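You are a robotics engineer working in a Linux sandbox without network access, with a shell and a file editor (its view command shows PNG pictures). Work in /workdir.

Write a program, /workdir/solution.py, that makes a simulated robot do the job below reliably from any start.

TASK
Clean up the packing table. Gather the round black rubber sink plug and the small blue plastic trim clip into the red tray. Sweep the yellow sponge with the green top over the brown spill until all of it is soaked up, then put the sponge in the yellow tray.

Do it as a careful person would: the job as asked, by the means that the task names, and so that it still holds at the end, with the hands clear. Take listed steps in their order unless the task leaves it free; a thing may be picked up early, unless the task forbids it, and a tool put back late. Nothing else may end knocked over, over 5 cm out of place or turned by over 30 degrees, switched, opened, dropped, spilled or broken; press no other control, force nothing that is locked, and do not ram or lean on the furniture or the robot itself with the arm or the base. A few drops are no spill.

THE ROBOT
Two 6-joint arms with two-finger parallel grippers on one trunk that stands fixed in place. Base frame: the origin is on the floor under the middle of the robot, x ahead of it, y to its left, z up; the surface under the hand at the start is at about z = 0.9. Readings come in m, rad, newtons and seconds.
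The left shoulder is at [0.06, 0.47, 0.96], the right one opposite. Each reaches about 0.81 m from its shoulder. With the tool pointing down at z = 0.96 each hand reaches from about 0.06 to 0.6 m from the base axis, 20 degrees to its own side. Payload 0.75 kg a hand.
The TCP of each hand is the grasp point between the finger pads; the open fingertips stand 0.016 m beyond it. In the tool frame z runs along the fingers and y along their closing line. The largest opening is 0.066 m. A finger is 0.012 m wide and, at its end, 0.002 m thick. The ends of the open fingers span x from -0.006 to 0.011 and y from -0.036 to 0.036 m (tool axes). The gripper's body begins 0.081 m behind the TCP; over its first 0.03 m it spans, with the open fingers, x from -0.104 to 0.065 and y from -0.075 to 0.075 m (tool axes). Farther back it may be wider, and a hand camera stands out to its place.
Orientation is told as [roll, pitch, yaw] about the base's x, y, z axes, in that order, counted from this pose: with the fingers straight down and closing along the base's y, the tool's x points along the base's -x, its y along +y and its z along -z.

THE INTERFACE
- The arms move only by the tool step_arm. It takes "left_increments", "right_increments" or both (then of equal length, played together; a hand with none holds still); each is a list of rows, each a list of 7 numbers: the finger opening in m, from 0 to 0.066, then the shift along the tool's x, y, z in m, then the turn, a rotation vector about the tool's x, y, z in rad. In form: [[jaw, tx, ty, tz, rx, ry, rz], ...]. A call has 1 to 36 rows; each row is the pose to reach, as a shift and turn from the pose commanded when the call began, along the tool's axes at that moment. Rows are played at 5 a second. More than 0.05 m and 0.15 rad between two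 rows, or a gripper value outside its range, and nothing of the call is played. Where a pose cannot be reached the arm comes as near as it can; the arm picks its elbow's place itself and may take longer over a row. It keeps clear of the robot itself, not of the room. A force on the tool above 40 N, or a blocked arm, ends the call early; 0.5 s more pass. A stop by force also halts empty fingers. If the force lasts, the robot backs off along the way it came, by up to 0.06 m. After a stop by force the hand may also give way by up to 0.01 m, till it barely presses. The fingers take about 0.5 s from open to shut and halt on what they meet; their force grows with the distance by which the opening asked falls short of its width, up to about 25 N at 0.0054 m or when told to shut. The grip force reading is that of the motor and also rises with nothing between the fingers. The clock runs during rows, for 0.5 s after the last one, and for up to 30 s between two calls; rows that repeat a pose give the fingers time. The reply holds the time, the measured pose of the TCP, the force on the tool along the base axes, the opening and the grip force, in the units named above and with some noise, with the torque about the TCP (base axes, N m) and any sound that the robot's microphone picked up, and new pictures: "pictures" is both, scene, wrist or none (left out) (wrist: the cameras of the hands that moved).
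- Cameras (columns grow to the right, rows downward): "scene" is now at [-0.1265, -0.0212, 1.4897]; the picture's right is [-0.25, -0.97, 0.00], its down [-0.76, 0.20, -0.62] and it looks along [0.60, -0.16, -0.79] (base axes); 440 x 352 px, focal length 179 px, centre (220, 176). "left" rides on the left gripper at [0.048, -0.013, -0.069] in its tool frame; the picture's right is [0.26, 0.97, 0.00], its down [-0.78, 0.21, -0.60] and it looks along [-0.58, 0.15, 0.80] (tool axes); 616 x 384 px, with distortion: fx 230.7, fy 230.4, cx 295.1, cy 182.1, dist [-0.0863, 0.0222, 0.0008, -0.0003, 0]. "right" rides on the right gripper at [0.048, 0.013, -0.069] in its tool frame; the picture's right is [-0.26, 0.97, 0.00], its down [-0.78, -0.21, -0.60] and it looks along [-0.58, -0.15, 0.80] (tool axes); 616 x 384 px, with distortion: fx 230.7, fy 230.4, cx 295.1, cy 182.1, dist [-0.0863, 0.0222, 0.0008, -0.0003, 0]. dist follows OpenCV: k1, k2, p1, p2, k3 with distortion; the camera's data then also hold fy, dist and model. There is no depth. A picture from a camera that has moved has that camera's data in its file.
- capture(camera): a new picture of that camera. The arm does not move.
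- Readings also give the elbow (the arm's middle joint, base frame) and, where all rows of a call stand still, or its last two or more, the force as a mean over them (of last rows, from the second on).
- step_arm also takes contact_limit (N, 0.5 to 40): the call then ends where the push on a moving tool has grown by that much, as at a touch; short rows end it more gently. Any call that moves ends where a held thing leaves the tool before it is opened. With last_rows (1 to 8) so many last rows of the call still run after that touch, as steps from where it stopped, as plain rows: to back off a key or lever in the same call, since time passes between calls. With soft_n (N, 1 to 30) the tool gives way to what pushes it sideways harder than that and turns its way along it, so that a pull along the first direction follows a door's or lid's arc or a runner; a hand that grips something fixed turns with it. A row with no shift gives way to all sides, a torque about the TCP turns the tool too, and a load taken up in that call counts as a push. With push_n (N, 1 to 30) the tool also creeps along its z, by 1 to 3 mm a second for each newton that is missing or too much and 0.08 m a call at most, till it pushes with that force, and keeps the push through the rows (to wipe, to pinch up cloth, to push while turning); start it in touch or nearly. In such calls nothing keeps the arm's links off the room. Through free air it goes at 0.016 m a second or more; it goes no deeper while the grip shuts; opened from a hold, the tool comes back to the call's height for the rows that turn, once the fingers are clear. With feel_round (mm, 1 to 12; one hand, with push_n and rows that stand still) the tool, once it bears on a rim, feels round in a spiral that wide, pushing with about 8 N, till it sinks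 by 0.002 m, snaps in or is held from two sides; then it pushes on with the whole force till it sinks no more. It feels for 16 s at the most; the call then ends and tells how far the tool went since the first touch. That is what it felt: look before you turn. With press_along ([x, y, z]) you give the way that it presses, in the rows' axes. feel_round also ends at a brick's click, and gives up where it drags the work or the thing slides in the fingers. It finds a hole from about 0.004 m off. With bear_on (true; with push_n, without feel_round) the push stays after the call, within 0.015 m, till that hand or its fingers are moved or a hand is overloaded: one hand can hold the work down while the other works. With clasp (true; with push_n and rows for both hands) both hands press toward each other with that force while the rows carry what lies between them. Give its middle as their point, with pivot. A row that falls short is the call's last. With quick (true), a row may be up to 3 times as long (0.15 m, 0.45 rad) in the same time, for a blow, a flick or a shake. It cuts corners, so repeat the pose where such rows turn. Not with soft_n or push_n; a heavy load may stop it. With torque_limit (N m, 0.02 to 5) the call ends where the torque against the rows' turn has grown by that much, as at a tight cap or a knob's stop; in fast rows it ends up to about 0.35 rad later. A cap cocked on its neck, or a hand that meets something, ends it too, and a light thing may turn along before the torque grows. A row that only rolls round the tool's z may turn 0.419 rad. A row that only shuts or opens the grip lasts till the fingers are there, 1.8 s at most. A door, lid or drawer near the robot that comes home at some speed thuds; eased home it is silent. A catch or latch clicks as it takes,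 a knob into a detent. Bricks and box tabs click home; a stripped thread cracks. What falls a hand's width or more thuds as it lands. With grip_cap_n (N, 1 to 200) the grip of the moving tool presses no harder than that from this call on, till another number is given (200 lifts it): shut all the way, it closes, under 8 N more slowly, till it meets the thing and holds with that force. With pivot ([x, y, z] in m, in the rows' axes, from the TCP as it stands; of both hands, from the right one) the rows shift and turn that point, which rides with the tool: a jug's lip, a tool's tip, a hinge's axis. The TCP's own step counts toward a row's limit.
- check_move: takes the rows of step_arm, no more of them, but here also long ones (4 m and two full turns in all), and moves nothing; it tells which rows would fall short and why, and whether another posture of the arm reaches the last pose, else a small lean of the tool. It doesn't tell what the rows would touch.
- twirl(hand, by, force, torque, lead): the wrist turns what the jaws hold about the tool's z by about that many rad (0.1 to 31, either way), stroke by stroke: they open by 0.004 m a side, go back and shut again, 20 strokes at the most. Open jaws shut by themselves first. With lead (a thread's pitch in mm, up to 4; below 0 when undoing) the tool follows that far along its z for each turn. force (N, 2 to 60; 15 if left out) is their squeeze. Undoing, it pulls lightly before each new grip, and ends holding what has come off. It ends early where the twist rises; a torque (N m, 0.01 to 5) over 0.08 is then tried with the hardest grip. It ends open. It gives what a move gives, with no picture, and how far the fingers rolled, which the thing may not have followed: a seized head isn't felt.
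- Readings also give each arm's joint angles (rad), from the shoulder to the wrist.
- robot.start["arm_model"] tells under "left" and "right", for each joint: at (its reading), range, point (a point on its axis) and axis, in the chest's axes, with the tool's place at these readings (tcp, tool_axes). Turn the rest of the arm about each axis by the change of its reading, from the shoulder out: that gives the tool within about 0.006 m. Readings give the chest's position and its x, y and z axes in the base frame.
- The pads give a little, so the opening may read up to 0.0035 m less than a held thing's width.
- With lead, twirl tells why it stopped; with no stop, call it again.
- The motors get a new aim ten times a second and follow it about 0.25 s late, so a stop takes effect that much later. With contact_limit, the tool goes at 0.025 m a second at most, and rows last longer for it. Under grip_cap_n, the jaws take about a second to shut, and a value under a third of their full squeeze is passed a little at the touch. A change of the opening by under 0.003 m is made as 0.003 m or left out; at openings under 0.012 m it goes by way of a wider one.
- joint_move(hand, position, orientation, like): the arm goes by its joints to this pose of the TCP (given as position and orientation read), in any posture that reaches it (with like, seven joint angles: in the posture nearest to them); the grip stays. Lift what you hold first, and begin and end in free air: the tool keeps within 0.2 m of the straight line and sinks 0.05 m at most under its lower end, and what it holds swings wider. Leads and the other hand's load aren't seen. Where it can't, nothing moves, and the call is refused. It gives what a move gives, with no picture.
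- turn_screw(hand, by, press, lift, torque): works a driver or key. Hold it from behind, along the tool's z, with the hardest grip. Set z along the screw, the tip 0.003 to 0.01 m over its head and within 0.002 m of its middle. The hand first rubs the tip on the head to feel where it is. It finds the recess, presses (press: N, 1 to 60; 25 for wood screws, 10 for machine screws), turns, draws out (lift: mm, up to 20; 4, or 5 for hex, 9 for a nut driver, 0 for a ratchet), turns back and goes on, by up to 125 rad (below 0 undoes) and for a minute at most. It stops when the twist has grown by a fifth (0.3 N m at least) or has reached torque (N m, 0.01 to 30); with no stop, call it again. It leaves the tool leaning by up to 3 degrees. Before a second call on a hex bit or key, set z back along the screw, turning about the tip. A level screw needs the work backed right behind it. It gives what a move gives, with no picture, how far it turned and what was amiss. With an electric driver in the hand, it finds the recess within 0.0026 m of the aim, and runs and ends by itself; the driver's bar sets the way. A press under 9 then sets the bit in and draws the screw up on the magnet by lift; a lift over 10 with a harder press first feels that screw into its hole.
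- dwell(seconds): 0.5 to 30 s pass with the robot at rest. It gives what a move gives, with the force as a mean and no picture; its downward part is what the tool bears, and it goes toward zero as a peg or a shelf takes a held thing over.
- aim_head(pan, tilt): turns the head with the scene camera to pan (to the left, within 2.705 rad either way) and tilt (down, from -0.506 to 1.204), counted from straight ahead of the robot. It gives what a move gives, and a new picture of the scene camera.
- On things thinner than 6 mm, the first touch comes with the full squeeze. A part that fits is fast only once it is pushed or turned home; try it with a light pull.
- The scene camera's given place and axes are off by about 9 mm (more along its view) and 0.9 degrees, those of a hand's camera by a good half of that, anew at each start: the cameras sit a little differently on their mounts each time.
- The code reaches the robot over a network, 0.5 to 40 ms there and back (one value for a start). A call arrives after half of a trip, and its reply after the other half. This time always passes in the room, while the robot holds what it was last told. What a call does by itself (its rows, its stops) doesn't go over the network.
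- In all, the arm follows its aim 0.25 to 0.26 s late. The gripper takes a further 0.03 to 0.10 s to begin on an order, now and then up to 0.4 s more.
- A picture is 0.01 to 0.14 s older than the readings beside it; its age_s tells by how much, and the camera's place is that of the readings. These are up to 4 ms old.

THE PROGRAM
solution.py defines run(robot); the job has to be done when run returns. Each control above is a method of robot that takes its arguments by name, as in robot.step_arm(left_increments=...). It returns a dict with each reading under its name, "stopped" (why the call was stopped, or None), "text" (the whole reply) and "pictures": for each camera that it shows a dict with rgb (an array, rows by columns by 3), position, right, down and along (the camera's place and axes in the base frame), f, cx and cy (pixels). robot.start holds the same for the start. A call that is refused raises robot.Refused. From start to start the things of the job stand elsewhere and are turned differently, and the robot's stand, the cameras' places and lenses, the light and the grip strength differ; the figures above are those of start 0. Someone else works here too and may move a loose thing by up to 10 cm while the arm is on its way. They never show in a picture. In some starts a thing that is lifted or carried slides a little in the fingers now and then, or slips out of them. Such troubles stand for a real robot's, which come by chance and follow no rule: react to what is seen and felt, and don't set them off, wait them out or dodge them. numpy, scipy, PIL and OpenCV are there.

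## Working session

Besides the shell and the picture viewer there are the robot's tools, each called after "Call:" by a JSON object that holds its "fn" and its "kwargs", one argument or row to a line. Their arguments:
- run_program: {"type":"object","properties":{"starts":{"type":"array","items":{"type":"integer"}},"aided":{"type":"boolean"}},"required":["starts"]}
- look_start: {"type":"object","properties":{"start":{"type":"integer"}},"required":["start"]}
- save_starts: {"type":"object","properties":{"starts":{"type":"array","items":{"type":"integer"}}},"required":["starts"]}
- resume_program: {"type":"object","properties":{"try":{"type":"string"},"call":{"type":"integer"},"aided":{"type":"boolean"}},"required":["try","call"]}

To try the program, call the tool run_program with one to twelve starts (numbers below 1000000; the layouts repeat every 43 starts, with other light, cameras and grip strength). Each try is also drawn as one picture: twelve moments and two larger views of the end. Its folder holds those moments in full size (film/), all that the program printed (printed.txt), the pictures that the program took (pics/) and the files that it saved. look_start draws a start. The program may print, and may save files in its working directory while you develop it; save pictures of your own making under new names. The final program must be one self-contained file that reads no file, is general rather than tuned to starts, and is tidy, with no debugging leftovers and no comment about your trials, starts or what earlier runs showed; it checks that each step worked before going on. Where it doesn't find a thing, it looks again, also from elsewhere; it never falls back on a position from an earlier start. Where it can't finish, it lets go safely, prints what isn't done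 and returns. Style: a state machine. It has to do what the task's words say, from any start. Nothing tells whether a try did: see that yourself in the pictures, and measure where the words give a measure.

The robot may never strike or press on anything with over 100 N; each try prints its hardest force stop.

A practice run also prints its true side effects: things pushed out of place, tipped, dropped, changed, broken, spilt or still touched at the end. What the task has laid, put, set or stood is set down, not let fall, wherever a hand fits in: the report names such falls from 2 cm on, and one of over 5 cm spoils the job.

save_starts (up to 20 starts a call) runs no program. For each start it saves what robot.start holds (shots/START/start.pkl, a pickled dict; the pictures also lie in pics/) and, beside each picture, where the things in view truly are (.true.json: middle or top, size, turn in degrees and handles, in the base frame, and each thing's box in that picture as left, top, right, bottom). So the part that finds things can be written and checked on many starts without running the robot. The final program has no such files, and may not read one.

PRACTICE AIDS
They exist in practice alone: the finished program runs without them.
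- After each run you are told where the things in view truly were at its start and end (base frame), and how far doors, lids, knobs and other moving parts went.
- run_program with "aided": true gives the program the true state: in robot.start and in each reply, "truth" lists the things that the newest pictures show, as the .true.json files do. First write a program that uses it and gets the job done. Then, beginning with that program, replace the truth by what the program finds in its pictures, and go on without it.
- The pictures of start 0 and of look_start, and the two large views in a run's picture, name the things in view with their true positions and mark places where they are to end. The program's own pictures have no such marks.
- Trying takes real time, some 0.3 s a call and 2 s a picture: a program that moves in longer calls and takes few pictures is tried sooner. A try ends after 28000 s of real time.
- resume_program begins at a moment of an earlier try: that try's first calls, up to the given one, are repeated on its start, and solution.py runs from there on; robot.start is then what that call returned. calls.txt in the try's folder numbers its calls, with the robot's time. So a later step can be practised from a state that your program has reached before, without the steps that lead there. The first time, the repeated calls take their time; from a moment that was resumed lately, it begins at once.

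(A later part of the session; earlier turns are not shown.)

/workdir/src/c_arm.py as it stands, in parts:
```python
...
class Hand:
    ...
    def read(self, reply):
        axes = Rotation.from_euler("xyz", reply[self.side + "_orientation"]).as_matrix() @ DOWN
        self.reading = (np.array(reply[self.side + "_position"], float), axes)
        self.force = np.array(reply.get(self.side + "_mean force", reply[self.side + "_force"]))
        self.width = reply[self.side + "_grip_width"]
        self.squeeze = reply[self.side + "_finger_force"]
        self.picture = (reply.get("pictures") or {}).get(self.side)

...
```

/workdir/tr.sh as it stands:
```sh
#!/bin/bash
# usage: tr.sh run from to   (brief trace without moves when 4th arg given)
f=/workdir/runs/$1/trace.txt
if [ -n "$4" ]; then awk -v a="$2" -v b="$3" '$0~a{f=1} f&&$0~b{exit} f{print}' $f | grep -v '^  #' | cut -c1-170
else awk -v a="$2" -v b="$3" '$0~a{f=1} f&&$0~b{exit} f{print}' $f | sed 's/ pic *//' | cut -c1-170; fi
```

Call:
{"fn": "run_program", "kwargs": {
  "starts": [356,357,358,359,360,361,362,363,364,365,366,367]
}}

```text
start 356: the program ran to its end; ended at 280 s after 160 calls; force stops 0; side effects: none; picture: runs/066_start356/film.png
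truly, at the start (base frame, m): trim clip middle [0.318, 0.247, 0.909], turned 75.0 degrees; parts tray middle [0.392, 0.039, 0.92], turned 125.0 degrees; sink plug middle [0.571, 0.037, 0.91], turned -6.0 degrees; sponge middle [0.368, -0.282, 0.916]; parts tray middle [0.597, -0.106, 0.915], turned 66.0 degrees; brake pad box middle [0.38, -0.45, 0.937], turned -86.0 degrees
truly, at the end (base frame, m): trim clip middle [0.383, 0.052, 0.912], turned 118.0 degrees; parts tray middle [0.398, 0.046, 0.92], turned 127.0 degrees; sink plug middle [0.432, 0.041, 0.914], turned 42.0 degrees; sponge middle [0.601, -0.106, 0.92]; parts tray middle [0.597, -0.106, 0.915], turned 66.0 degrees; brake pad box middle [0.38, -0.45, 0.937], turned -86.0 degrees; fuel filter box middle [0.38, -0.63, 0.97], turned -98.0 degrees
truly, parts that move: top packing table drawer slides from 0 (shut) to 336 (open) mm: 0 at the start, 0 to 0 on the way, 0 at the end; second packing table drawer slides from 0 (shut) to 336 (open) mm: 0 at the start, 0 to 0 on the way, 0 at the end
The job is done.

start 357: the program ran to its end; ended at 345 s after 184 calls; force stops 0; side effects: wash sponge tipped; picture: runs/066_start357/film.png
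truly, at the start (base frame, m): trim clip middle [0.262, 0.181, 0.909], turned -55.0 degrees; parts tray middle [0.382, 0.145, 0.92], turned 92.0 degrees; sink plug middle [0.51, 0.198, 0.91], turned -119.0 degrees; sponge middle [0.424, -0.292, 0.916]; parts tray middle [0.666, -0.196, 0.915], turned -8.0 degrees; brake pad box middle [0.38, -0.45, 0.937], turned -86.0 degrees
truly, at the end (base frame, m): trim clip middle [0.365, 0.157, 0.913], turned -83.0 degrees; parts tray middle [0.374, 0.144, 0.92], turned 94.0 degrees; sink plug middle [0.39, 0.123, 0.914], turned -132.0 degrees; sponge middle [0.667, -0.197, 0.936]; parts tray middle [0.664, -0.215, 0.915], turned -7.0 degrees; brake pad box middle [0.38, -0.45, 0.937], turned -86.0 degrees; fuel filter box middle [0.38, -0.63, 0.97], turned -98.0 degrees
truly, parts that move: top packing table drawer slides from 0 (shut) to 336 (open) mm: 0 at the start, 0 to 0 on the way, 0 at the end; scanner clear key slides from 0 (shut) to 4 (open) mm: -0 at the start, -0 to -0 on the way, -0 at the end; second packing table drawer slides from 0 (shut) to 336 (open) mm: 0 at the start, 0 to 0 on the way, 0 at the end
LEVEL_SPONGE: it lies out of reach
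LEVEL_SPONGE: it lies out of reach
LEVEL_SPONGE: it lies out of reach
LEVEL_SPONGE: it lies out of reach
LEVEL_SPONGE: it lies out of reach
LEVEL_SPONGE: it lies out of reach
LEVEL_SPONGE: it lies out of reach
LEVEL_SPONGE: it lies out of reach
LEVEL_SPONGE: it lies out of reach
LEVEL_SPONGE: it lies out of reach
LEVEL_SPONGE: it lies out of reach
LEVEL_SPONGE: it lies out of reach
Not done: putting away the sponge

start 358: the program ran to its end; ended at 267 s after 147 calls; force stops 0; side effects: none; picture: runs/066_start358/film.png
truly, at the start (base frame, m): trim clip middle [0.48, 0.131, 0.909], turned 108.0 degrees; parts tray middle [0.445, 0.023, 0.92], turned 80.0 degrees; sink plug middle [0.572, 0.09, 0.91], turned -57.0 degrees; sponge middle [0.426, -0.33, 0.916]; parts tray middle [0.646, -0.164, 0.915], turned 27.0 degrees; brake pad box middle [0.43, -0.5, 0.937], turned -86.0 degrees
truly, at the end (base frame, m): trim clip middle [0.428, 0.032, 0.913], turned 168.0 degrees; parts tray middle [0.449, 0.022, 0.92], turned 80.0 degrees; sink plug middle [0.464, 0.004, 0.914], turned -29.0 degrees; sponge middle [0.647, -0.163, 0.92]; parts tray middle [0.646, -0.164, 0.915], turned 27.0 degrees; brake pad box middle [0.43, -0.5, 0.937], turned -86.0 degrees; fuel filter box middle [0.43, -0.68, 0.97], turned -98.0 degrees
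truly, parts that move: top packing table drawer slides from 0 (shut) to 336 (open) mm: 0 at the start, 0 to 0 on the way, 0 at the end; second packing table drawer slides from 0 (shut) to 336 (open) mm: 0 at the start, 0 to 0 on the way, 0 at the end
The job is done.

start 359: the program ran to its end; ended at 254 s after 144 calls; force stops 0; side effects: none; picture: runs/066_start359/film.png
truly, at the start (base frame, m): trim clip middle [0.352, 0.018, 0.909], turned -74.0 degrees; parts tray middle [0.465, 0.015, 0.92], turned 74.0 degrees; sink plug middle [0.545, 0.186, 0.91], turned 14.0 degrees; sponge middle [0.41, -0.262, 0.916]; parts tray middle [0.603, -0.182, 0.915], turned 117.0 degrees; brake pad box middle [0.38, -0.45, 0.937], turned -86.0 degrees
truly, at the end (base frame, m): trim clip middle [0.457, 0.028, 0.913], turned -18.0 degrees; parts tray middle [0.47, 0.018, 0.92], turned 74.0 degrees; sink plug middle [0.481, -0.001, 0.914], turned -19.0 degrees; sponge middle [0.602, -0.181, 0.92]; parts tray middle [0.603, -0.182, 0.915], turned 117.0 degrees; brake pad box middle [0.38, -0.45, 0.937], turned -86.0 degrees; fuel filter box middle [0.38, -0.63, 0.97], turned -98.0 degrees
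truly, parts that move: top packing table drawer slides from 0 (shut) to 336 (open) mm: 0 at the start, 0 to 0 on the way, 0 at the end; second packing table drawer slides from 0 (shut) to 336 (open) mm: 0 at the start, 0 to 0 on the way, 0 at the end
The job is done.

start 360: the program ran to its end; ended at 352 s after 219 calls; force stops 0; side effects: none; picture: runs/066_start360/film.png
truly, at the start (base frame, m): trim clip middle [0.493, 0.186, 0.909], turned 124.0 degrees; parts tray middle [0.378, 0.027, 0.92], turned 19.0 degrees; sink plug middle [0.563, 0.264, 0.91], turned -112.0 degrees; sponge middle [0.345, -0.261, 0.916]; parts tray middle [0.617, -0.16, 0.915], turned 160.0 degrees; brake pad box middle [0.38, -0.45, 0.937], turned -86.0 degrees
truly, at the end (base frame, m): trim clip middle [0.385, 0.008, 0.913], turned 124.0 degrees; parts tray middle [0.372, 0.027, 0.92], turned 19.0 degrees; sink plug middle [0.366, 0.042, 0.914], turned -158.0 degrees; sponge middle [0.687, -0.178, 0.92]; parts tray middle [0.688, -0.185, 0.915], turned 160.0 degrees; brake pad box middle [0.38, -0.45, 0.937], turned -86.0 degrees; fuel filter box middle [0.38, -0.63, 0.97], turned -98.0 degrees
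truly, parts that move: top packing table drawer slides from 0 (shut) to 336 (open) mm: 0 at the start, 0 to 0 on the way, 0 at the end; scanner clear key slides from 0 (shut) to 4 (open) mm: -0 at the start, -0 to -0 on the way, -0 at the end; second packing table drawer slides from 0 (shut) to 336 (open) mm: 0 at the start, 0 to 0 on the way, 0 at the end
FIND_TRAY: the yellow tray is not where it was
The job is done.

start 361: the program ran to its end; ended at 247 s after 137 calls; force stops 0; side effects: none; picture: runs/066_start361/film.png
truly, at the start (base frame, m): trim clip middle [0.336, 0.311, 0.909], turned -5.0 degrees; parts tray middle [0.451, 0.25, 0.92], turned -137.0 degrees; sink plug middle [0.627, 0.201, 0.91], turned -107.0 degrees; sponge middle [0.353, -0.188, 0.916]; parts tray middle [0.544, -0.135, 0.915], turned -25.0 degrees; brake pad box middle [0.38, -0.35, 0.937], turned -86.0 degrees
truly, at the end (base frame, m): trim clip middle [0.448, 0.255, 0.913], turned -45.0 degrees; parts tray middle [0.457, 0.256, 0.92], turned -136.0 degrees; sink plug middle [0.49, 0.257, 0.914], turned -83.0 degrees; sponge middle [0.543, -0.131, 0.92]; parts tray middle [0.544, -0.135, 0.915], turned -25.0 degrees; fuel filter box middle [0.38, -0.53, 0.97], turned -98.0 degrees; brake pad box middle [0.38, -0.35, 0.937], turned -86.0 degrees; parts tray middle [0.37, -0.75, 0.93], turned -90.0 degrees
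truly, parts that move: top packing table drawer slides from 0 (shut) to 336 (open) mm: 0 at the start, 0 to 0 on the way, 0 at the end; second packing table drawer slides from 0 (shut) to 336 (open) mm: 0 at the start, 0 to 0 on the way, 0 at the end; scanner clear key slides from 0 (shut) to 4 (open) mm: -0 at the start, -0 to -0 on the way, -0 at the end
The job is done.

start 362: the program ran to its end; ended at 283 s after 161 calls; force stops 0; side effects: none; picture: runs/066_start362/film.png
truly, at the start (base frame, m): trim clip middle [0.31, 0.103, 0.909], turned 83.0 degrees; parts tray middle [0.42, 0.102, 0.92], turned 136.0 degrees; sink plug middle [0.642, 0.207, 0.91], turned -97.0 degrees; sponge middle [0.381, -0.245, 0.916]; parts tray middle [0.577, -0.169, 0.915], turned 113.0 degrees; brake pad box middle [0.38, -0.4, 0.937], turned -86.0 degrees; fuel filter box middle [0.38, -0.58, 0.97], turned -98.0 degrees
truly, at the end (base frame, m): trim clip middle [0.447, 0.121, 0.913], turned -156.0 degrees; parts tray middle [0.425, 0.1, 0.92], turned 136.0 degrees; sink plug middle [0.429, 0.083, 0.914], turned -153.0 degrees; sponge middle [0.58, -0.17, 0.92]; parts tray middle [0.577, -0.169, 0.915], turned 113.0 degrees; fuel filter box middle [0.38, -0.58, 0.97], turned -98.0 degrees; brake pad box middle [0.38, -0.4, 0.937], turned -86.0 degrees; parts tray middle [0.37, -0.8, 0.93], turned -90.0 degrees
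truly, parts that move: top packing table drawer slides from 0 (shut) to 336 (open) mm: 0 at the start, 0 to 0 on the way, 0 at the end; scanner clear key slides from 0 (shut) to 4 (open) mm: -0 at the start, -0 to -0 on the way, -0 at the end; second packing table drawer slides from 0 (shut) to 336 (open) mm: 0 at the start, 0 to 0 on the way, 0 at the end
The job is done.

start 363: the program ran to its end; ended at 288 s after 175 calls; force stops 0; side effects: none; picture: runs/066_start363/film.png
truly, at the start (base frame, m): trim clip middle [0.483, 0.371, 0.909], turned -132.0 degrees; parts tray middle [0.383, 0.127, 0.92], turned 178.0 degrees; sink plug middle [0.503, 0.118, 0.91], turned 5.0 degrees; sponge middle [0.379, -0.186, 0.916]; parts tray middle [0.575, -0.059, 0.915], turned 32.0 degrees; brake pad box middle [0.43, -0.35, 0.937], turned -86.0 degrees
truly, at the end (base frame, m): trim clip middle [0.359, 0.131, 0.913], turned 172.0 degrees; parts tray middle [0.383, 0.13, 0.92], turned 178.0 degrees; sink plug middle [0.401, 0.114, 0.914], turned -15.0 degrees; sponge middle [0.536, -0.114, 0.92]; parts tray middle [0.533, -0.118, 0.915], turned 33.0 degrees; fuel filter box middle [0.43, -0.53, 0.97], turned -98.0 degrees; brake pad box middle [0.43, -0.35, 0.937], turned -86.0 degrees; parts tray middle [0.42, -0.75, 0.93], turned -90.0 degrees
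truly, parts that move: top packing table drawer slides from 0 (shut) to 336 (open) mm: 0 at the start, 0 to 0 on the way, 0 at the end; second packing table drawer slides from 0 (shut) to 336 (open) mm: 0 at the start, 0 to 0 on the way, 0 at the end
FIND_TRAY: the yellow tray is not where it was
The job is done.

start 364: the program ran to its end; ended at 251 s after 141 calls; force stops 0; side effects: none; picture: runs/066_start364/film.png
truly, at the start (base frame, m): parts tray middle [0.417, 0.072, 0.92], turned -140.0 degrees; sink plug middle [0.566, 0.021, 0.91], turned 89.0 degrees; sponge middle [0.46, -0.298, 0.916]; parts tray middle [0.62, -0.147, 0.915], turned 144.0 degrees; brake pad box middle [0.38, -0.45, 0.937], turned -86.0 degrees
truly, at the end (base frame, m): trim clip middle [0.399, 0.094, 0.913], turned 132.0 degrees; parts tray middle [0.421, 0.08, 0.92], turned -140.0 degrees; sink plug middle [0.438, 0.079, 0.914], turned 142.0 degrees; sponge middle [0.621, -0.145, 0.92]; parts tray middle [0.62, -0.147, 0.915], turned 144.0 degrees; brake pad box middle [0.38, -0.45, 0.937], turned -86.0 degrees; fuel filter box middle [0.38, -0.63, 0.97], turned -98.0 degrees
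truly, parts that move: top packing table drawer slides from 0 (shut) to 336 (open) mm: 0 at the start, 0 to 0 on the way, 0 at the end; scanner clear key slides from 0 (shut) to 4 (open) mm: -0 at the start, -0 to -0 on the way, -0 at the end; second packing table drawer slides from 0 (shut) to 336 (open) mm: 0 at the start, 0 to 0 on the way, 0 at the end
The job is done.

start 365: the program ran to its end; ended at 291 s after 168 calls; force stops 0; side effects: none; picture: runs/066_start365/film.png
truly, at the start (base frame, m): trim clip middle [0.38, 0.125, 0.909], turned -7.0 degrees; parts tray middle [0.488, 0.161, 0.92], turned -89.0 degrees; sink plug middle [0.538, -0.017, 0.91], turned 109.0 degrees; sponge middle [0.432, -0.273, 0.916]; parts tray middle [0.562, -0.161, 0.915], turned -98.0 degrees; brake pad box middle [0.38, -0.45, 0.937], turned -86.0 degrees
truly, at the end (base frame, m): trim clip middle [0.483, 0.188, 0.913], turned -93.0 degrees; parts tray middle [0.49, 0.161, 0.92], turned -89.0 degrees; sink plug middle [0.502, 0.146, 0.914], turned 87.0 degrees; sponge middle [0.564, -0.167, 0.92]; parts tray middle [0.562, -0.161, 0.915], turned -98.0 degrees; brake pad box middle [0.38, -0.45, 0.937], turned -86.0 degrees; fuel filter box middle [0.38, -0.63, 0.97], turned -98.0 degrees
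truly, parts that move: top packing table drawer slides from 0 (shut) to 336 (open) mm: 0 at the start, 0 to 0 on the way, 0 at the end; second packing table drawer slides from 0 (shut) to 336 (open) mm: 0 at the start, 0 to 0 on the way, 0 at the end
The job is done.

start 366: the program ran to its end; ended at 468 s after 306 calls; force stops 0; side effects: none; picture: runs/066_start366/film.png
truly, at the start (base frame, m): trim clip middle [0.366, 0.198, 0.909], turned -159.0 degrees; parts tray middle [0.423, 0.079, 0.92], turned -157.0 degrees; sink plug middle [0.655, 0.194, 0.91], turned 164.0 degrees; sponge middle [0.448, -0.155, 0.916]; parts tray middle [0.637, -0.135, 0.915], turned 11.0 degrees; brake pad box middle [0.43, -0.4, 0.937], turned -86.0 degrees
truly, at the end (base frame, m): trim clip middle [0.421, 0.1, 0.913], turned 131.0 degrees; parts tray middle [0.426, 0.084, 0.92], turned -159.0 degrees; sink plug middle [0.458, 0.075, 0.914], turned 166.0 degrees; sponge middle [0.588, -0.062, 0.92]; parts tray middle [0.592, -0.067, 0.915], turned 6.0 degrees; fuel filter box middle [0.43, -0.58, 0.97], turned -98.0 degrees; brake pad box middle [0.43, -0.4, 0.937], turned -86.0 degrees; parts tray middle [0.42, -0.8, 0.93], turned -90.0 degrees
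truly, parts that move: top packing table drawer slides from 0 (shut) to 336 (open) mm: 0 at the start, 0 to 0 on the way, 0 at the end; second packing table drawer slides from 0 (shut) to 336 (open) mm: 0 at the start, 0 to 0 on the way, 0 at the end; scanner clear key slides from 0 (shut) to 4 (open) mm: -0 at the start, -0 to -0 on the way, -0 at the end
The job is done.

start 367: the program ran to its end; ended at 270 s after 149 calls; force stops 0; side effects: none; picture: runs/066_start367/film.png
truly, at the start (base frame, m): trim clip middle [0.322, 0.262, 0.909], turned -142.0 degrees; parts tray middle [0.472, 0.12, 0.92], turned 94.0 degrees; sink plug middle [0.658, 0.244, 0.91], turned 44.0 degrees; sponge middle [0.301, -0.133, 0.916]; parts tray middle [0.561, -0.082, 0.915], turned 67.0 degrees; brake pad box middle [0.38, -0.35, 0.937], turned -86.0 degrees
truly, at the end (base frame, m): trim clip middle [0.45, 0.115, 0.913], turned -172.0 degrees; parts tray middle [0.477, 0.12, 0.92], turned 94.0 degrees; sink plug middle [0.497, 0.106, 0.914], turned 16.0 degrees; sponge middle [0.56, -0.08, 0.92]; parts tray middle [0.561, -0.082, 0.915], turned 67.0 degrees; fuel filter box middle [0.38, -0.53, 0.97], turned -98.0 degrees; brake pad box middle [0.38, -0.35, 0.937], turned -86.0 degrees; parts tray middle [0.37, -0.75, 0.93], turned -90.0 degrees
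truly, parts that move: top packing table drawer slides from 0 (shut) to 336 (open) mm: 0 at the start, 0 to 0 on the way, 0 at the end; second packing table drawer slides from 0 (shut) to 336 (open) mm: 0 at the start, 0 to 0 on the way, 0 at the end
PICK_PART: the sink plug is not where it was
The job is done.
```

```bash
cd /workdir; ./tr.sh 066_start357 'STATE FIND_TRAY' 'STATE MAP_SPILL' b | head; ./tr.sh 066_start357 'STATE STOW' 'STATE WITHDRAW' | head -75; ls runs/066_start357/pics | grep png | tail -32 | tr '\n' ' '; for s in 360 366; do grep STATE runs/066_start$s/trace.txt | cut -c7- | tr '\n' ' '; echo; done
```

```text
STATE FIND_TRAY
    calibrate right 2 [-0.0026 -0.0031  0.0086] 0.0003
    calibrate right 3 [-0.0026 -0.0031  0.0086] 0.0003
    fit yellow tray [ 0.6687 -0.1889  1.4724] err [1.1 2.2] 0.0038 match 0.87 misfit 0.44 shown 0.99 belied 0.00
    see yellow tray  [ 0.6687 -0.1889  1.4724] twist [1.1 2.2 0. ] rise 0.0038
    calibrate right 4 [-0.0027 -0.0031  0.0088] 0.0003
    calibrate right 5 [-0.0027 -0.0031  0.0088] 0.0003
    fit yellow tray [ 0.6688 -0.1909  3.0429] err [ 0.1 -0.5] -0.0037 match 0.72 misfit 0.39 shown 0.97 belied 0.00
    see yellow tray  [ 0.6688 -0.1909  3.0429] twist [1.2 1.7 0. ] rise 0.0001
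    fit yellow tray [ 0.6429 -0.2259  2.9481] err [0.9 0.1] 0.0011 match 0.92 misfit 0.20 shown 0.97 belied 0.02
STATE STOW_SPONGE
  #111 l t=210.6 n=4 p=[0.3341, 0.2699, 1.0919] o=[-0.047, -0.063, -0.996] F=[10.71, -8.15, 3.84] w=0.0656 ff=0.0
    fit yellow tray [ 0.6434 -0.2248  2.9469] err [0.  0.2] 0.0003 match 0.96 misfit 0.23 shown 0.96 belied 0.02
    see yellow tray  [ 0.6434 -0.2248  2.9469] twist [ 4.1  0.7 -0. ] rise 0.0036
    watched [ 0.5178  1.0519 -1.1916]
    choose: slack 0.0350 room 0.0055 cost 0.0033
  #112 r t=215.3 n=20 p=[0.6455, -0.1891, 0.9999] o=[0.026, -0.719, -0.084] F=[-22.1, -13.8, -4.6] w=0.0475 ff=4.7
    ahead 0.005291822934255633 0.02295033375329529
  #113 l t=216.1 n=1 p=[0.3335, 0.2705, 1.092] o=[-0.047, -0.061, -0.997] F=[7.72, -6.04, 2.39] w=0.0656 ff=0.1
    fit yellow tray [ 0.642  -0.2253  1.372 ] err [-0.2  0.3] -0.0003 match 0.49 misfit 0.33 shown 0.94 belied 0.02
    see yellow tray  [ 0.642  -0.2253  1.372 ] twist [ 4.  1. -0.] rise 0.0034
    watched [   -0.8459     0.5749 -1576.0782]
    choose: slack 0.0346 room 0.0055 cost 0.0033
  #114 r t=217.1 n=2 p=[0.6508, -0.1886, 0.9789] o=[-0.014, -0.669, -0.089] F=[-25.3, -17.2, -5.6] w=0.0475 ff=4.7
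  #115 r t=218.3 n=3 p=[0.6507, -0.1892, 0.9523] o=[-0.021, -0.67, -0.08] F=[21.77, 13.04, 2.56] w=0.0475 ff=4.8
  #116 r t=219.4 n=3 p=[0.6478, -0.1891, 0.9417] o=[-0.017, -0.66, -0.087] F=[19.39, 12.12, 1.06] w=0.0475 ff=4.3
  #117 r t=220.6 n=3 p=[0.6478, -0.1889, 0.9389] o=[-0.017, -0.663, -0.087] F=[23.8, 14.79, 2.19] w=0.0475 ff=5.1
  #118 r t=221.7 n=3 p=[0.6481, -0.189, 0.9371] o=[-0.016, -0.667, -0.087] F=[22.65, 13.96, 2.28] w=0.0475 ff=5.0
    lowered, off [-0.0005 -0.0001 -0.0002 -0.0007  0.007   0.005 ]
  #119 r t=222.7 n=2 p=[0.6481, -0.189, 0.9373] o=[-0.014, -0.669, -0.091] F=[-11.6, -8.2, -3.3] w=0.0475 ff=5.3
  #120 r t=223.6 n=2 p=[0.6502, -0.1878, 0.9366] o=[-0.014, -0.67, -0.087] F=[-24.6, -15.9, -2.8] w=0.0475 ff=5.7
  #121 r t=224.6 n=2 p=[0.6515, -0.1882, 0.9346] o=[-0.01, -0.67, -0.089] F=[-2.1, 0.5, 5.2] w=0.0476 ff=4.8
  #122 r t=225.5 n=2 p=[0.6518, -0.189, 0.9306] o=[-0.021, -0.661, -0.091] F=[-22.0, -13.9, 0.8] w=0.0477 ff=5.9
  #123 r t=226.9 n=3 p=[0.6511, -0.1898, 0.9248] o=[-0.031, -0.651, -0.084] F=[-6.99, -3.94, 2.73] w=0.0657 ff=0.1
STATE SEAT_SPONGE
  #124 r t=227.6 n=1 p=[0.6511, -0.1898, 0.9247] o=[-0.031, -0.651, -0.082] F=[1.51, 1.95, 5.22] w=0.0656 ff=0.1
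    fit sponge [ 0.7051 -0.1971  1.8549] err [-1.3 -9.1] -0.0066 match 0.69 misfit 0.33 shown 0.79 belied 0.21
    lie [ 0.7056 -0.1972  0.9326] [ 0.1584 -0.0227] tilt 9.2
STATE LEAVE_SPONGE
    fit sponge [ 0.7051 -0.1971  1.8549] err [-1.3 -9.1] -0.0066 match 0.69 misfit 0.33 shown 0.79 belied 0.21
    lie [ 0.7056 -0.1972  0.9326] [ 0.1584 -0.0227] tilt 9.2
  #125 r t=229.3 n=4 p=[0.652, -0.1893, 0.9245] o=[-0.029, -0.656, -0.08] F=[11.0, 8.2, 5.1] w=0.0657 ff=0.0
  #126 r t=230.6 n=4 p=[0.6518, -0.1895, 0.9245] o=[-0.033, -0.654, -0.077] F=[-10.2, -7.0, -2.8] w=0.0656 ff=0.0
  #127 r t=231.9 n=4 p=[0.6511, -0.1899, 0.9246] o=[-0.037, -0.651, -0.075] F=[20.3, 14.7, 3.1] w=0.0657 ff=0.0
  #128 r t=233.3 n=4 p=[0.6513, -0.1896, 0.9248] o=[-0.035, -0.651, -0.075] F=[16.0, 10.3, -0.1] w=0.0657 ff=0.0
  #129 r t=234.6 n=4 p=[0.6508, -0.1902, 0.9253] o=[-0.038, -0.649, -0.073] F=[-1.7, -2.1, -5.7] w=0.0657 ff=0.0
  #130 r t=236.0 n=4 p=[0.6512, -0.1898, 0.9274] o=[-0.038, -0.651, -0.069] F=[19.8, 12.6, -2.1] w=0.0657 ff=0.1
  #131 r t=237.3 n=4 p=[0.6514, -0.1897, 0.9334] o=[-0.03, -0.662, -0.07] F=[27.0, 16.9, 0.4] w=0.0657 ff=0.1
  #132 r t=238.7 n=4 p=[0.6509, -0.1902, 0.9341] o=[-0.037, -0.658, -0.065] F=[-2.4, -1.2, -8.6] w=0.0657 ff=0.0
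  #133 r t=240.0 n=4 p=[0.651, -0.1905, 0.941] o=[-0.032, -0.663, -0.07] F=[11.2, 7.4, -4.9] w=0.0657 ff=0.0
  #134 r t=241.4 n=4 p=[0.6522, -0.1895, 0.9482] o=[-0.024, -0.677, -0.066] F=[16.5, 10.9, -1.8] w=0.0657 ff=0.0
  #135 r t=242.7 n=4 p=[0.6526, -0.189, 0.9547] o=[-0.012, -0.688, -0.073] F=[26.7, 17.8, 2.1] w=0.0657 ff=0.0
  #136 r t=243.5 n=1 p=[0.6526, -0.1891, 0.9548] o=[-0.012, -0.688, -0.073] F=[26.92, 17.18, 1.53] w=0.0657 ff=0.0
    fit sponge [ 0.6695 -0.1919 -0.0782] err [1.4 0.8] -0.0081 match 0.65 misfit 0.18 shown 0.99 belied 0.01
    lie [ 0.6694 -0.1917  0.9401] [-0.0147  0.0247] tilt 1.7
STATE UNHOOK_SPONGE
  #137 r t=244.6 n=2 p=[0.6523, -0.1908, 0.9551] o=[-0.014, -0.686, -0.073] F=[26.3, 17.7, 1.3] w=0.0608 ff=0.3
  #138 r t=246.0 n=2 p=[0.6512, -0.1933, 0.9554] o=[-0.012, -0.688, -0.072] F=[15.6, 10.7, -1.6] w=0.0555 ff=1.1
  #139 r t=247.5 n=2 p=[0.6516, -0.195, 0.9558] o=[-0.009, -0.691, -0.07] F=[23.4, 16.5, 0.9] w=0.0496 ff=1.0
  #140 r t=248.4 n=2 p=[0.651, -0.1969, 0.9566] o=[-0.009, -0.689, -0.07] F=[25.6, 18.0, 1.6] w=0.0461 ff=1.5
  #141 r t=249.8 n=4 p=[0.6513, -0.1972, 0.9539] o=[-0.005, -0.693, -0.07] F=[24.2, 16.9, 3.2] w=0.0461 ff=2.2
  #142 r t=251.1 n=4 p=[0.6516, -0.1975, 0.9525] o=[-0.002, -0.696, -0.072] F=[23.4, 16.6, 3.3] w=0.0462 ff=1.7
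  #143 r t=252.4 n=4 p=[0.6511, -0.1981, 0.95] o=[0.002, -0.7, -0.075] F=[23.6, 15.6, 4.2] w=0.0462 ff=1.7
  #144 r t=253.8 n=4 p=[0.6515, -0.198, 0.9478] o=[0.006, -0.705, -0.077] F=[21.3, 13.9, 4.2] w=0.0463 ff=2.4
  #145 r t=255.1 n=4 p=[0.6517, -0.1978, 0.9464] o=[0.009, -0.71, -0.08] F=[16.4, 9.9, 4.5] w=0.0464 ff=2.9
  #146 r t=256.5 n=4 p=[0.6516, -0.1982, 0.9435] o=[0.01, -0.716, -0.079] F=[20.2, 12.9, 6.5] w=0.0464 ff=2.9
  #147 r t=257.8 n=4 p=[0.6524, -0.1981, 0.9441] o=[0.014, -0.721, -0.082] F=[13.1, 8.7, 7.3] w=0.0464 ff=2.6
  #148 r t=259.2 n=4 p=[0.653, -0.1979, 0.9431] o=[0.019, -0.726, -0.086] F=[13.2, 8.0, 8.2] w=0.0464 ff=2.4
  #149 r t=260.5 n=4 p=[0.6533, -0.1975, 0.9408] o=[0.023, -0.733, -0.087] F=[15.3, 10.3, 9.9] w=0.0465 ff=3.1
  #150 r t=261.4 n=2 p=[0.6533, -0.1986, 0.9395] o=[0.017, -0.733, -0.085] F=[15.6, 10.8, 8.9] w=0.0512 ff=2.1
  #151 r t=262.9 n=2 p=[0.652, -0.2002, 0.9366] o=[0.015, -0.733, -0.084] F=[17.9, 11.9, 8.3] w=0.0542 ff=2.0
  #152 r t=264.4 n=2 p=[0.6501, -0.2012, 0.9325] o=[0.019, -0.719, -0.087] F=[7.3, 6.4, 3.4] w=0.0609 ff=1.6
  #153 r t=265.3 n=2 p=[0.6501, -0.2087, 0.9265] o=[0.004, -0.709, -0.082] F=[13.0, 8.1, 2.1] w=0.0659 ff=0.1
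STATE LEAVE_SPONGE
  #154 r t=266.0 n=1 p=[0.65, -0.2088, 0.9263] o=[0.004, -0.709, -0.082] F=[11.3, 8.3, 2.35] w=0.0659 ff=0.1
  #155 r t=267.4 n=4 p=[0.649, -0.2088, 0.9256] o=[-0.001, -0.701, -0.077] F=[-2.2, -0.5, -4.6] w=0.0659 ff=0.0
  #156 r t=268.8 n=4 p=[0.6482, -0.2093, 0.9264] o=[-0.009, -0.696, -0.071] F=[-10.2, -5.8, -6.4] w=0.0659 ff=0.1
  #157 r t=270.1 n=4 p=[0.6479, -0.2098, 0.9276] o=[-0.012, -0.691, -0.068] F=[-7.2, -4.0, -6.5] w=0.0659 ff=0.1
  #158 r t=271.4 n=4 p=[0.6488, -0.2095, 0.9327] o=[-0.012, -0.693, -0.07] F=[-3.0, -2.1, -6.2] w=0.0659 ff=0.0
  #159 r t=272.8 n=4 p=[0.6487, -0.2095, 0.935] o=[-0.014, -0.688, -0.068] F=[-6.4, -3.6, -6.7] w=0.0659 ff=0.1
  #160 r t=274.1 n=4 p=[0.6482, -0.2098, 0.9373] o=[-0.019, -0.684, -0.065] F=[-2.1, -2.4, -8.4] w=0.0659 ff=0.0
  #161 r t=275.5 n=4 p=[0.6489, -0.2097, 0.9415] o=[-0.017, -0.684, -0.064] F=[-3.7, -1.7, -8.0] w=0.0659 ff=0.1
  #162 r t=276.8 n=4 p=[0.6486, -0.2101, 0.944] o=[-0.021, -0.683, -0.063] F=[-2.4, -1.3, -8.0] w=0.0659 ff=0.0
  #163 r t=278.2 n=4 p=[0.6497, -0.2096, 0.9514] o=[-0.019, -0.684, -0.063] F=[-3.1, -1.6, -8.5] w=0.0659 ff=0.1
  #164 r t=279.5 n=4 p=[0.6503, -0.2097, 0.9561] o=[-0.018, -0.684, -0.065] F=[-2.2, -1.5, -9.4] w=0.0659 ff=0.1
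096_right.png 098_right.png 099_right.png 100_right.png 101_right.png 102_right.png 103_right.png 104_right.png 105_right.png 110_right.png 134_right.png 135_left.png 138_left.png 139_right.png 140_left.png 152_right.png 165_right.png 185_right.png 197_right.png 201_right.png 203_right.png 205_right.png 206_right.png 207_right.png 208_right.png 210_right.png 211_right.png 212_right.png 213_right.png 215_right.png 216_right.png 217_right.png SURVEY FIND_PART PICK_PART SET_DOWN_PART FIND_PART FIND_PART PICK_PART SET_DOWN_PART FIND_PART FIND_TRAY FIND_TRAY MAP_SPILL FIND_SPONGE PICK_SPONGE WIPE CHECK_SPILL STOW_SPONGE SEAT_SPONGE LEAVE_SPONGE UNHOOK_SPONGE LEAVE_SPONGE UNHOOK_SPONGE LEAVE_SPONGE FIND_SPONGE WITHDRAW 
SURVEY FIND_PART PICK_PART SET_DOWN_PART FIND_PART FIND_PART PICK_PART SET_DOWN_PART FIND_PART FIND_TRAY MAP_SPILL FIND_SPONGE PICK_SPONGE WIPE CHECK_SPILL STOW_SPONGE SEAT_SPONGE LEAVE_SPONGE FIND_SPONGE LEVEL_SPONGE FIND_SPONGE LEVEL_SPONGE FIND_SPONGE FREE_SPONGE FIND_SPONGE PICK_SPONGE STOW_SPONGE SEAT_SPONGE LEAVE_SPONGE UNHOOK_SPONGE LEAVE_SPONGE FIND_SPONGE WITHDRAW 
```

```bash
cd /workdir; python3 - <<'E'
from PIL import Image,ImageDraw
ns=['139_right','152_right','165_right','185_right','197_right','201_right']
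o=Image.new('RGB',(3*410,2*256))
for i,n in enumerate(ns):
    im=Image.open(f'runs/066_start357/pics/{n}.png').convert('RGB').resize((410,256)); ImageDraw.Draw(im).text((2,2),n,fill=(255,0,255)); o.paste(im,(410*(i%3),256*(i//3)))
o.save('tmp/b.png')
E
./tr.sh 066_start357 'STATE UNHOOK' 'STATE WITHDRAW' b | head -24; ./tr.sh 066_start357 'STATE PICK_SP' 'STATE STOW' b | grep -v "fit\|see\|slide" | head -20
```

```text
STATE UNHOOK_SPONGE
STATE LEAVE_SPONGE
    fit sponge [ 0.6738 -0.1815  3.2002] err [-81.2  -6.8] -0.002 match 0.24 misfit 11.46 shown 0.65 belied 0.33
    fit sponge [ 0.675  -0.1997  2.2114] err [-87.4  -3.3] 0.002 match 0.24 misfit 1.72 shown 0.95 belied 0.05
STATE FIND_SPONGE
    fit sponge [ 0.673  -0.1868  8.2409] err [55.1 42.3] -0.015 match 0.26 misfit 0.50 shown 0.29 belied 0.70
    rough (np.float64(0.7742435996896819), Lie(top=array([ 0.6896, -0.1697,  0.9325]), normal=array([-0.0872,  0.9962,  0.    ])))
STATE LEVEL_SPONGE
SETBACK it lies out of reach
STATE FIND_SPONGE
    fit sponge [ 0.6732 -0.1865  1.9999] err [54.2 41.9] -0.0146 match 0.26 misfit 0.55 shown 0.51 belied 0.48
    rough (np.float64(0.776438569206843), Lie(top=array([ 0.69  , -0.1697,  0.9325]), normal=array([-0.0872,  0.9962,  0.    ])))
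STATE LEVEL_SPONGE
SETBACK it lies out of reach
STATE FIND_SPONGE
    fit sponge [ 0.6736 -0.1859  2.0056] err [53.9 41.9] -0.0141 match 0.26 misfit 0.68 shown 0.53 belied 0.46
    rough (np.float64(0.7856018882769473), Lie(top=array([ 0.6882, -0.1702,  0.9325]), normal=array([-0.0872,  0.9962,  0.    ])))
STATE LEVEL_SPONGE
SETBACK it lies out of reach
STATE FIND_SPONGE
    fit sponge [ 0.6736 -0.1857  5.1604] err [54.1 41.5] -0.0144 match 0.26 misfit 0.61 shown 0.53 belied 0.46
    rough (np.float64(0.782608695652174), Lie(top=array([ 0.6873, -0.17  ,  0.9325]), normal=array([-0.0872,  0.9962,  0.    ])))
STATE LEVEL_SPONGE
SETBACK it lies out of reach
STATE PICK_SPONGE
    ahead 0.007063975030674345 0.03136824896832645
STATE WIPE
    choose: slack 0.0350 room 0.0000 cost -0.0200
STATE CHECK_SPILL
    choose: slack 0.0350 room 0.0277 cost 0.0040
    ahead 0.005863420434748447 0.021016299422615833
    remains 0 
```

View /workdir/tmp/b.png

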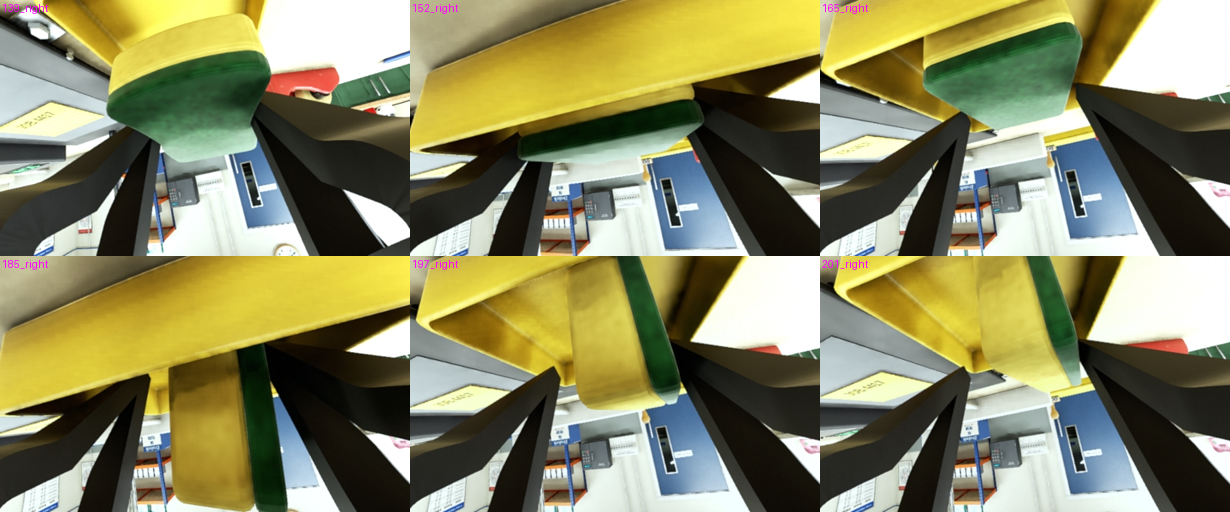

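```bash
cd /workdir; for s in 360 366; do echo == $s; ./tr.sh 066_start$s 'STATE STOW' 'STATE WITHDRAW' b | grep -v "fit\|slide\|see sponge\|choose" | cut -c1-130| head -48; done; cat > dev/seat.py <<'E'
import glob,re,sys,numpy as np
rows=[]
for f in sorted(g for r in sys.argv[1:] for g in glob.glob(f'/workdir/runs/{r}_*/trace.txt')):
    L=open(f).read().splitlines(); st=''; lean=None; out=[]; tray=None; n=0
    for l in L:
        if l.startswith('STATE'):
            st=l[6:]
            if st in('UNHOOK_SPONGE','LEVEL_SPONGE') and out: out.append(st[:6])
            if st=='STOW_SPONGE' and out: break
        m=re.match(r'  #\d+ r .* o=\[(.*?), (.*?),',l)
        if m and st=='STOW_SPONGE': lean=-float(m[2])
        m=re.match(r'    lie \[(.*?)\] .* tilt ([\d.]+)',l)
        if m and st in('SEAT_SPONGE','LEAVE_SPONGE'):
            s='%s%.0f/%.0f'%(st[0],(float(m[1].split()[2])-0.935)*1000,float(m[2]))
            if not out or out[-1][1:]!=s[1:]: out.append(s)
    if lean is not None: rows.append((lean,f.split('/')[3],' '.join(out)))
for r in sorted(rows): print('%.2f %s %s'%r)
E
python3 dev/seat.py 056 057 061 064 065 066 | awk '$1>0.42 || /UNHOOK|LEVEL/'
```

```text
== 360
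STATE STOW_SPONGE
    see yellow tray  [ 0.7044 -0.18    2.8219] twist [ 1.7 -2.8 -0.1] rise 0.0069
    watched [ 1.2815 -2.9706  3.9577]
    ahead 0.008526248454834476 0.04717777937954801
    see yellow tray  [ 0.706  -0.1836  2.8045] twist [ 1.6 -2.8 -0.1] rise 0.0078
    watched [  2.9704  -6.5235 -13.4097]
    lowered, off [-0.0009  0.001   0.0002 -0.0012  0.0115  0.0028]
STATE SEAT_SPONGE
    lie [ 0.6752 -0.1672  0.9361] [-0.0107  0.1001] tilt 5.8
STATE LEAVE_SPONGE
    lie [ 0.6752 -0.1672  0.9361] [-0.0107  0.1001] tilt 5.8
    lie [ 0.6955 -0.1799  0.9389] [-0.0436  0.0186] tilt 2.7
    lie [ 0.6965 -0.1805  0.9388] [-0.0436  0.0142] tilt 2.6
STATE UNHOOK_SPONGE
STATE LEAVE_SPONGE
    lie [ 0.6958 -0.1789  0.9369] [-0.0097  0.0934] tilt 5.4
    lie [ 0.6942 -0.1798  0.9387] [-0.0452  0.0185] tilt 2.8
    lie [ 0.6951 -0.18    0.938 ] [-0.0478  0.0115] tilt 2.8
STATE UNHOOK_SPONGE
STATE LEAVE_SPONGE
    lie [ 0.6941 -0.1742  0.941 ] [-0.136   0.0459] tilt 8.3
    lie [ 0.6931 -0.1818  0.9379] [-0.0451  0.0032] tilt 2.6
    lie [ 0.6959 -0.1812  0.9375] [-0.0259  0.0133] tilt 1.7
STATE FIND_SPONGE
    lie [ 0.6936 -0.1754  0.9396] [-0.0378  0.016 ] tilt 2.4
    sponge top in tray [0.0052 0.0062] True
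== 366
STATE STOW_SPONGE
    see yellow tray  [ 0.6673 -0.121   0.2282] twist [-2.7 -0.5 -0.1] rise 0.0068
    watched [-1.2474 -0.4888 -0.7089]
    ahead 0.008607197786675187 0.01547126779755019
    see yellow tray  [ 0.6654 -0.1186  1.8088] twist [-2.6 -0.4 -0.1] rise 0.0068
    watched [  -3.1275    1.8719 1579.8797]
    lowered, off [ 0.0001 -0.0001  0.0009 -0.004   0.012   0.0093]
STATE SEAT_SPONGE
STATE LEAVE_SPONGE
STATE FIND_SPONGE
    rough (np.float64(0.8311764705882353), Lie(top=array([ 0.5982, -0.1869,  0.9325]), normal=array([ 0.4226, -0.9063,  0.    ])))
    rough (np.float64(0.9260969976905312), Lie(top=array([ 0.5749, -0.1946,  0.9475]), normal=array([ 0.342 , -0.9397,  0.    ])))
STATE LEVEL_SPONGE
    lowered, off [ 0.0001 -0.0007 -0.0032 -0.003  -0.0069  0.0018]
STATE FIND_SPONGE
    lie [ 0.5805 -0.1484  0.9403] [ 0.1505 -0.5799] tilt 36.8
STATE LEVEL_SPONGE
    lowered, off [ 0.0009  0.0018 -0.0024  0.0153  0.0109 -0.0164]
STATE FIND_SPONGE
    lie [ 0.5776 -0.1545  0.9319] [0.     0.0338] tilt 1.9
STATE FREE_SPONGE
    lowered, off [-0.0002 -0.0004 -0.0006  0.0042  0.0097  0.0069]
STATE FIND_SPONGE
    lie [ 0.4874 -0.144   0.923 ] [-0.0289 -0.    ] tilt 1.7
STATE PICK_SPONGE
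    ahead 0.007719965563531585 0.04246823693966331
STATE STOW_SPONGE
    see yellow tray  [ 0.6235 -0.047   0.1375] twist [-3.  -0.4 -0.1] rise 0.0058
    watched [-45.0193  73.5128 -91.423 ]
    ahead 0.006953632949423992 0.029799211858912822
    see yellow tray  [ 0.6212 -0.0447  0.142 ] twist [-2.9 -0.2 -0.1] rise 0.0055
    watched [-2.3446  2.3101  4.5079]
    lowered, off [ 0.0002  0.0004  0.0004  0.0081 -0.003  -0.0009]
STATE SEAT_SPONGE
STATE LEAVE_SPONGE
    lie [ 0.5881 -0.0494  0.9426] [-0.011   0.0471] tilt 2.8
    lie [ 0.5876 -0.0465  0.9504] [-0.1374  0.227 ] tilt 15.4
STATE UNHOOK_SPONGE
STATE LEAVE_SPONGE
    lie [ 0.5862 -0.0436  0.9376] [0.077 0.234] tilt 14.3
    lie [ 0.5842 -0.046   0.9417] [-0.0069  0.0471] tilt 2.7
    lie [ 0.584  -0.0471  0.9421] [-0.0055  0.0483] tilt 2.8
STATE FIND_SPONGE
    lie [ 0.5902 -0.0456  0.9383] [-0.0574  0.0341] tilt 3.8
    sponge top in tray [0.0055 0.006 ] True
0.16 064_start342 S2/2 L6/13 UNHOOK L1/2 L0/2
0.21 065_start355 S1/1 L5/8 UNHOOK L1/2 L2/1 L2/2
0.23 066_start363 S-0/1 L5/13 UNHOOK L-1/3 L-1/1 L-2/1
0.27 066_start362 S2/2 L9/14 UNHOOK L2/1
0.33 056_start225 S3/0 L7/10 UNHOOK L3/2 L3/1 L2/1
0.34 057_start236 S3/1 L8/11 UNHOOK L3/2 L3/1
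0.36 066_start365 S2/2 L7/10 UNHOOK L3/2 L2/2
0.42 065_start351 S3/1 L8/13 UNHOOK L3/3 L2/0 L2/1
0.43 064_start338 S3/1
0.45 056_start222 S3/1 L2/1
0.45 065_start348 S6/1 L11/13 UNHOOK L6/2 L6/1
0.46 056_start219 S5/2 L6/2 L5/2
0.49 056_start224 S5/0 L5/1
0.49 065_start353 S6/1 L5/1
0.51 065_start347 S4/0
0.51 057_start234 S0/1 L-0/1
0.52 057_start235 S3/1 L2/2
0.52 061_start28 S10/2 L10/1
0.52 064_start334 S1/2 L0/2
0.53 057_start238 S6/2 L6/3
0.53 065_start350 S3/2 L2/1
0.53 066_start364 S1/1 L1/2 L0/2
0.54 066_start367 S6/3 L6/4
0.55 066_start358 S3/1
0.56 065_start344 S0/2
0.56 056_start229 S3/2
0.57 056_start223 S4/1 L9/12 UNHOOK L2/2 L4/1 L3/1
0.57 066_start356 S2/2 L-0/1
0.57 057_start258 S8/11 L-1/1
0.57 065_start352 S-12/8 L3/0 UNHOOK L3/1 L3/0 L2/0
0.58 056_start227 S-1/1
0.59 057_start259 S3/2 L2/2
0.59 064_start333 S1/1 L1/0
0.60 065_start345 S4/13 L2/3 L2/2
0.61 057_start237 S5/4 L7/3 L7/4
0.63 064_start332 S2/0 L1/0
0.63 064_start337 S3/1 L6/5 L5/2
0.65 057_start239 L3/3
0.65 066_start357 S-2/9 L5/2 UNHOOK LEVEL_ LEVEL_ LEVEL_ LEVEL_ LEVEL_ LEVEL_ LEVEL_ LEVEL_ LEVEL_ LEVEL_ LEVEL_ LEVEL_
0.65 066_start360 S1/6 L4/3 UNHOOK L2/5 L4/3 L3/3 UNHOOK L6/8 L3/3 L2/2
0.66 056_start228 S5/2
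0.70 066_start366 L8/3 L15/15 UNHOOK L3/14 L7/3
0.76 065_start346 L-3/4
0.79 056_start221 L2/2 L3/2
0.81 061_start30 L1/3
```

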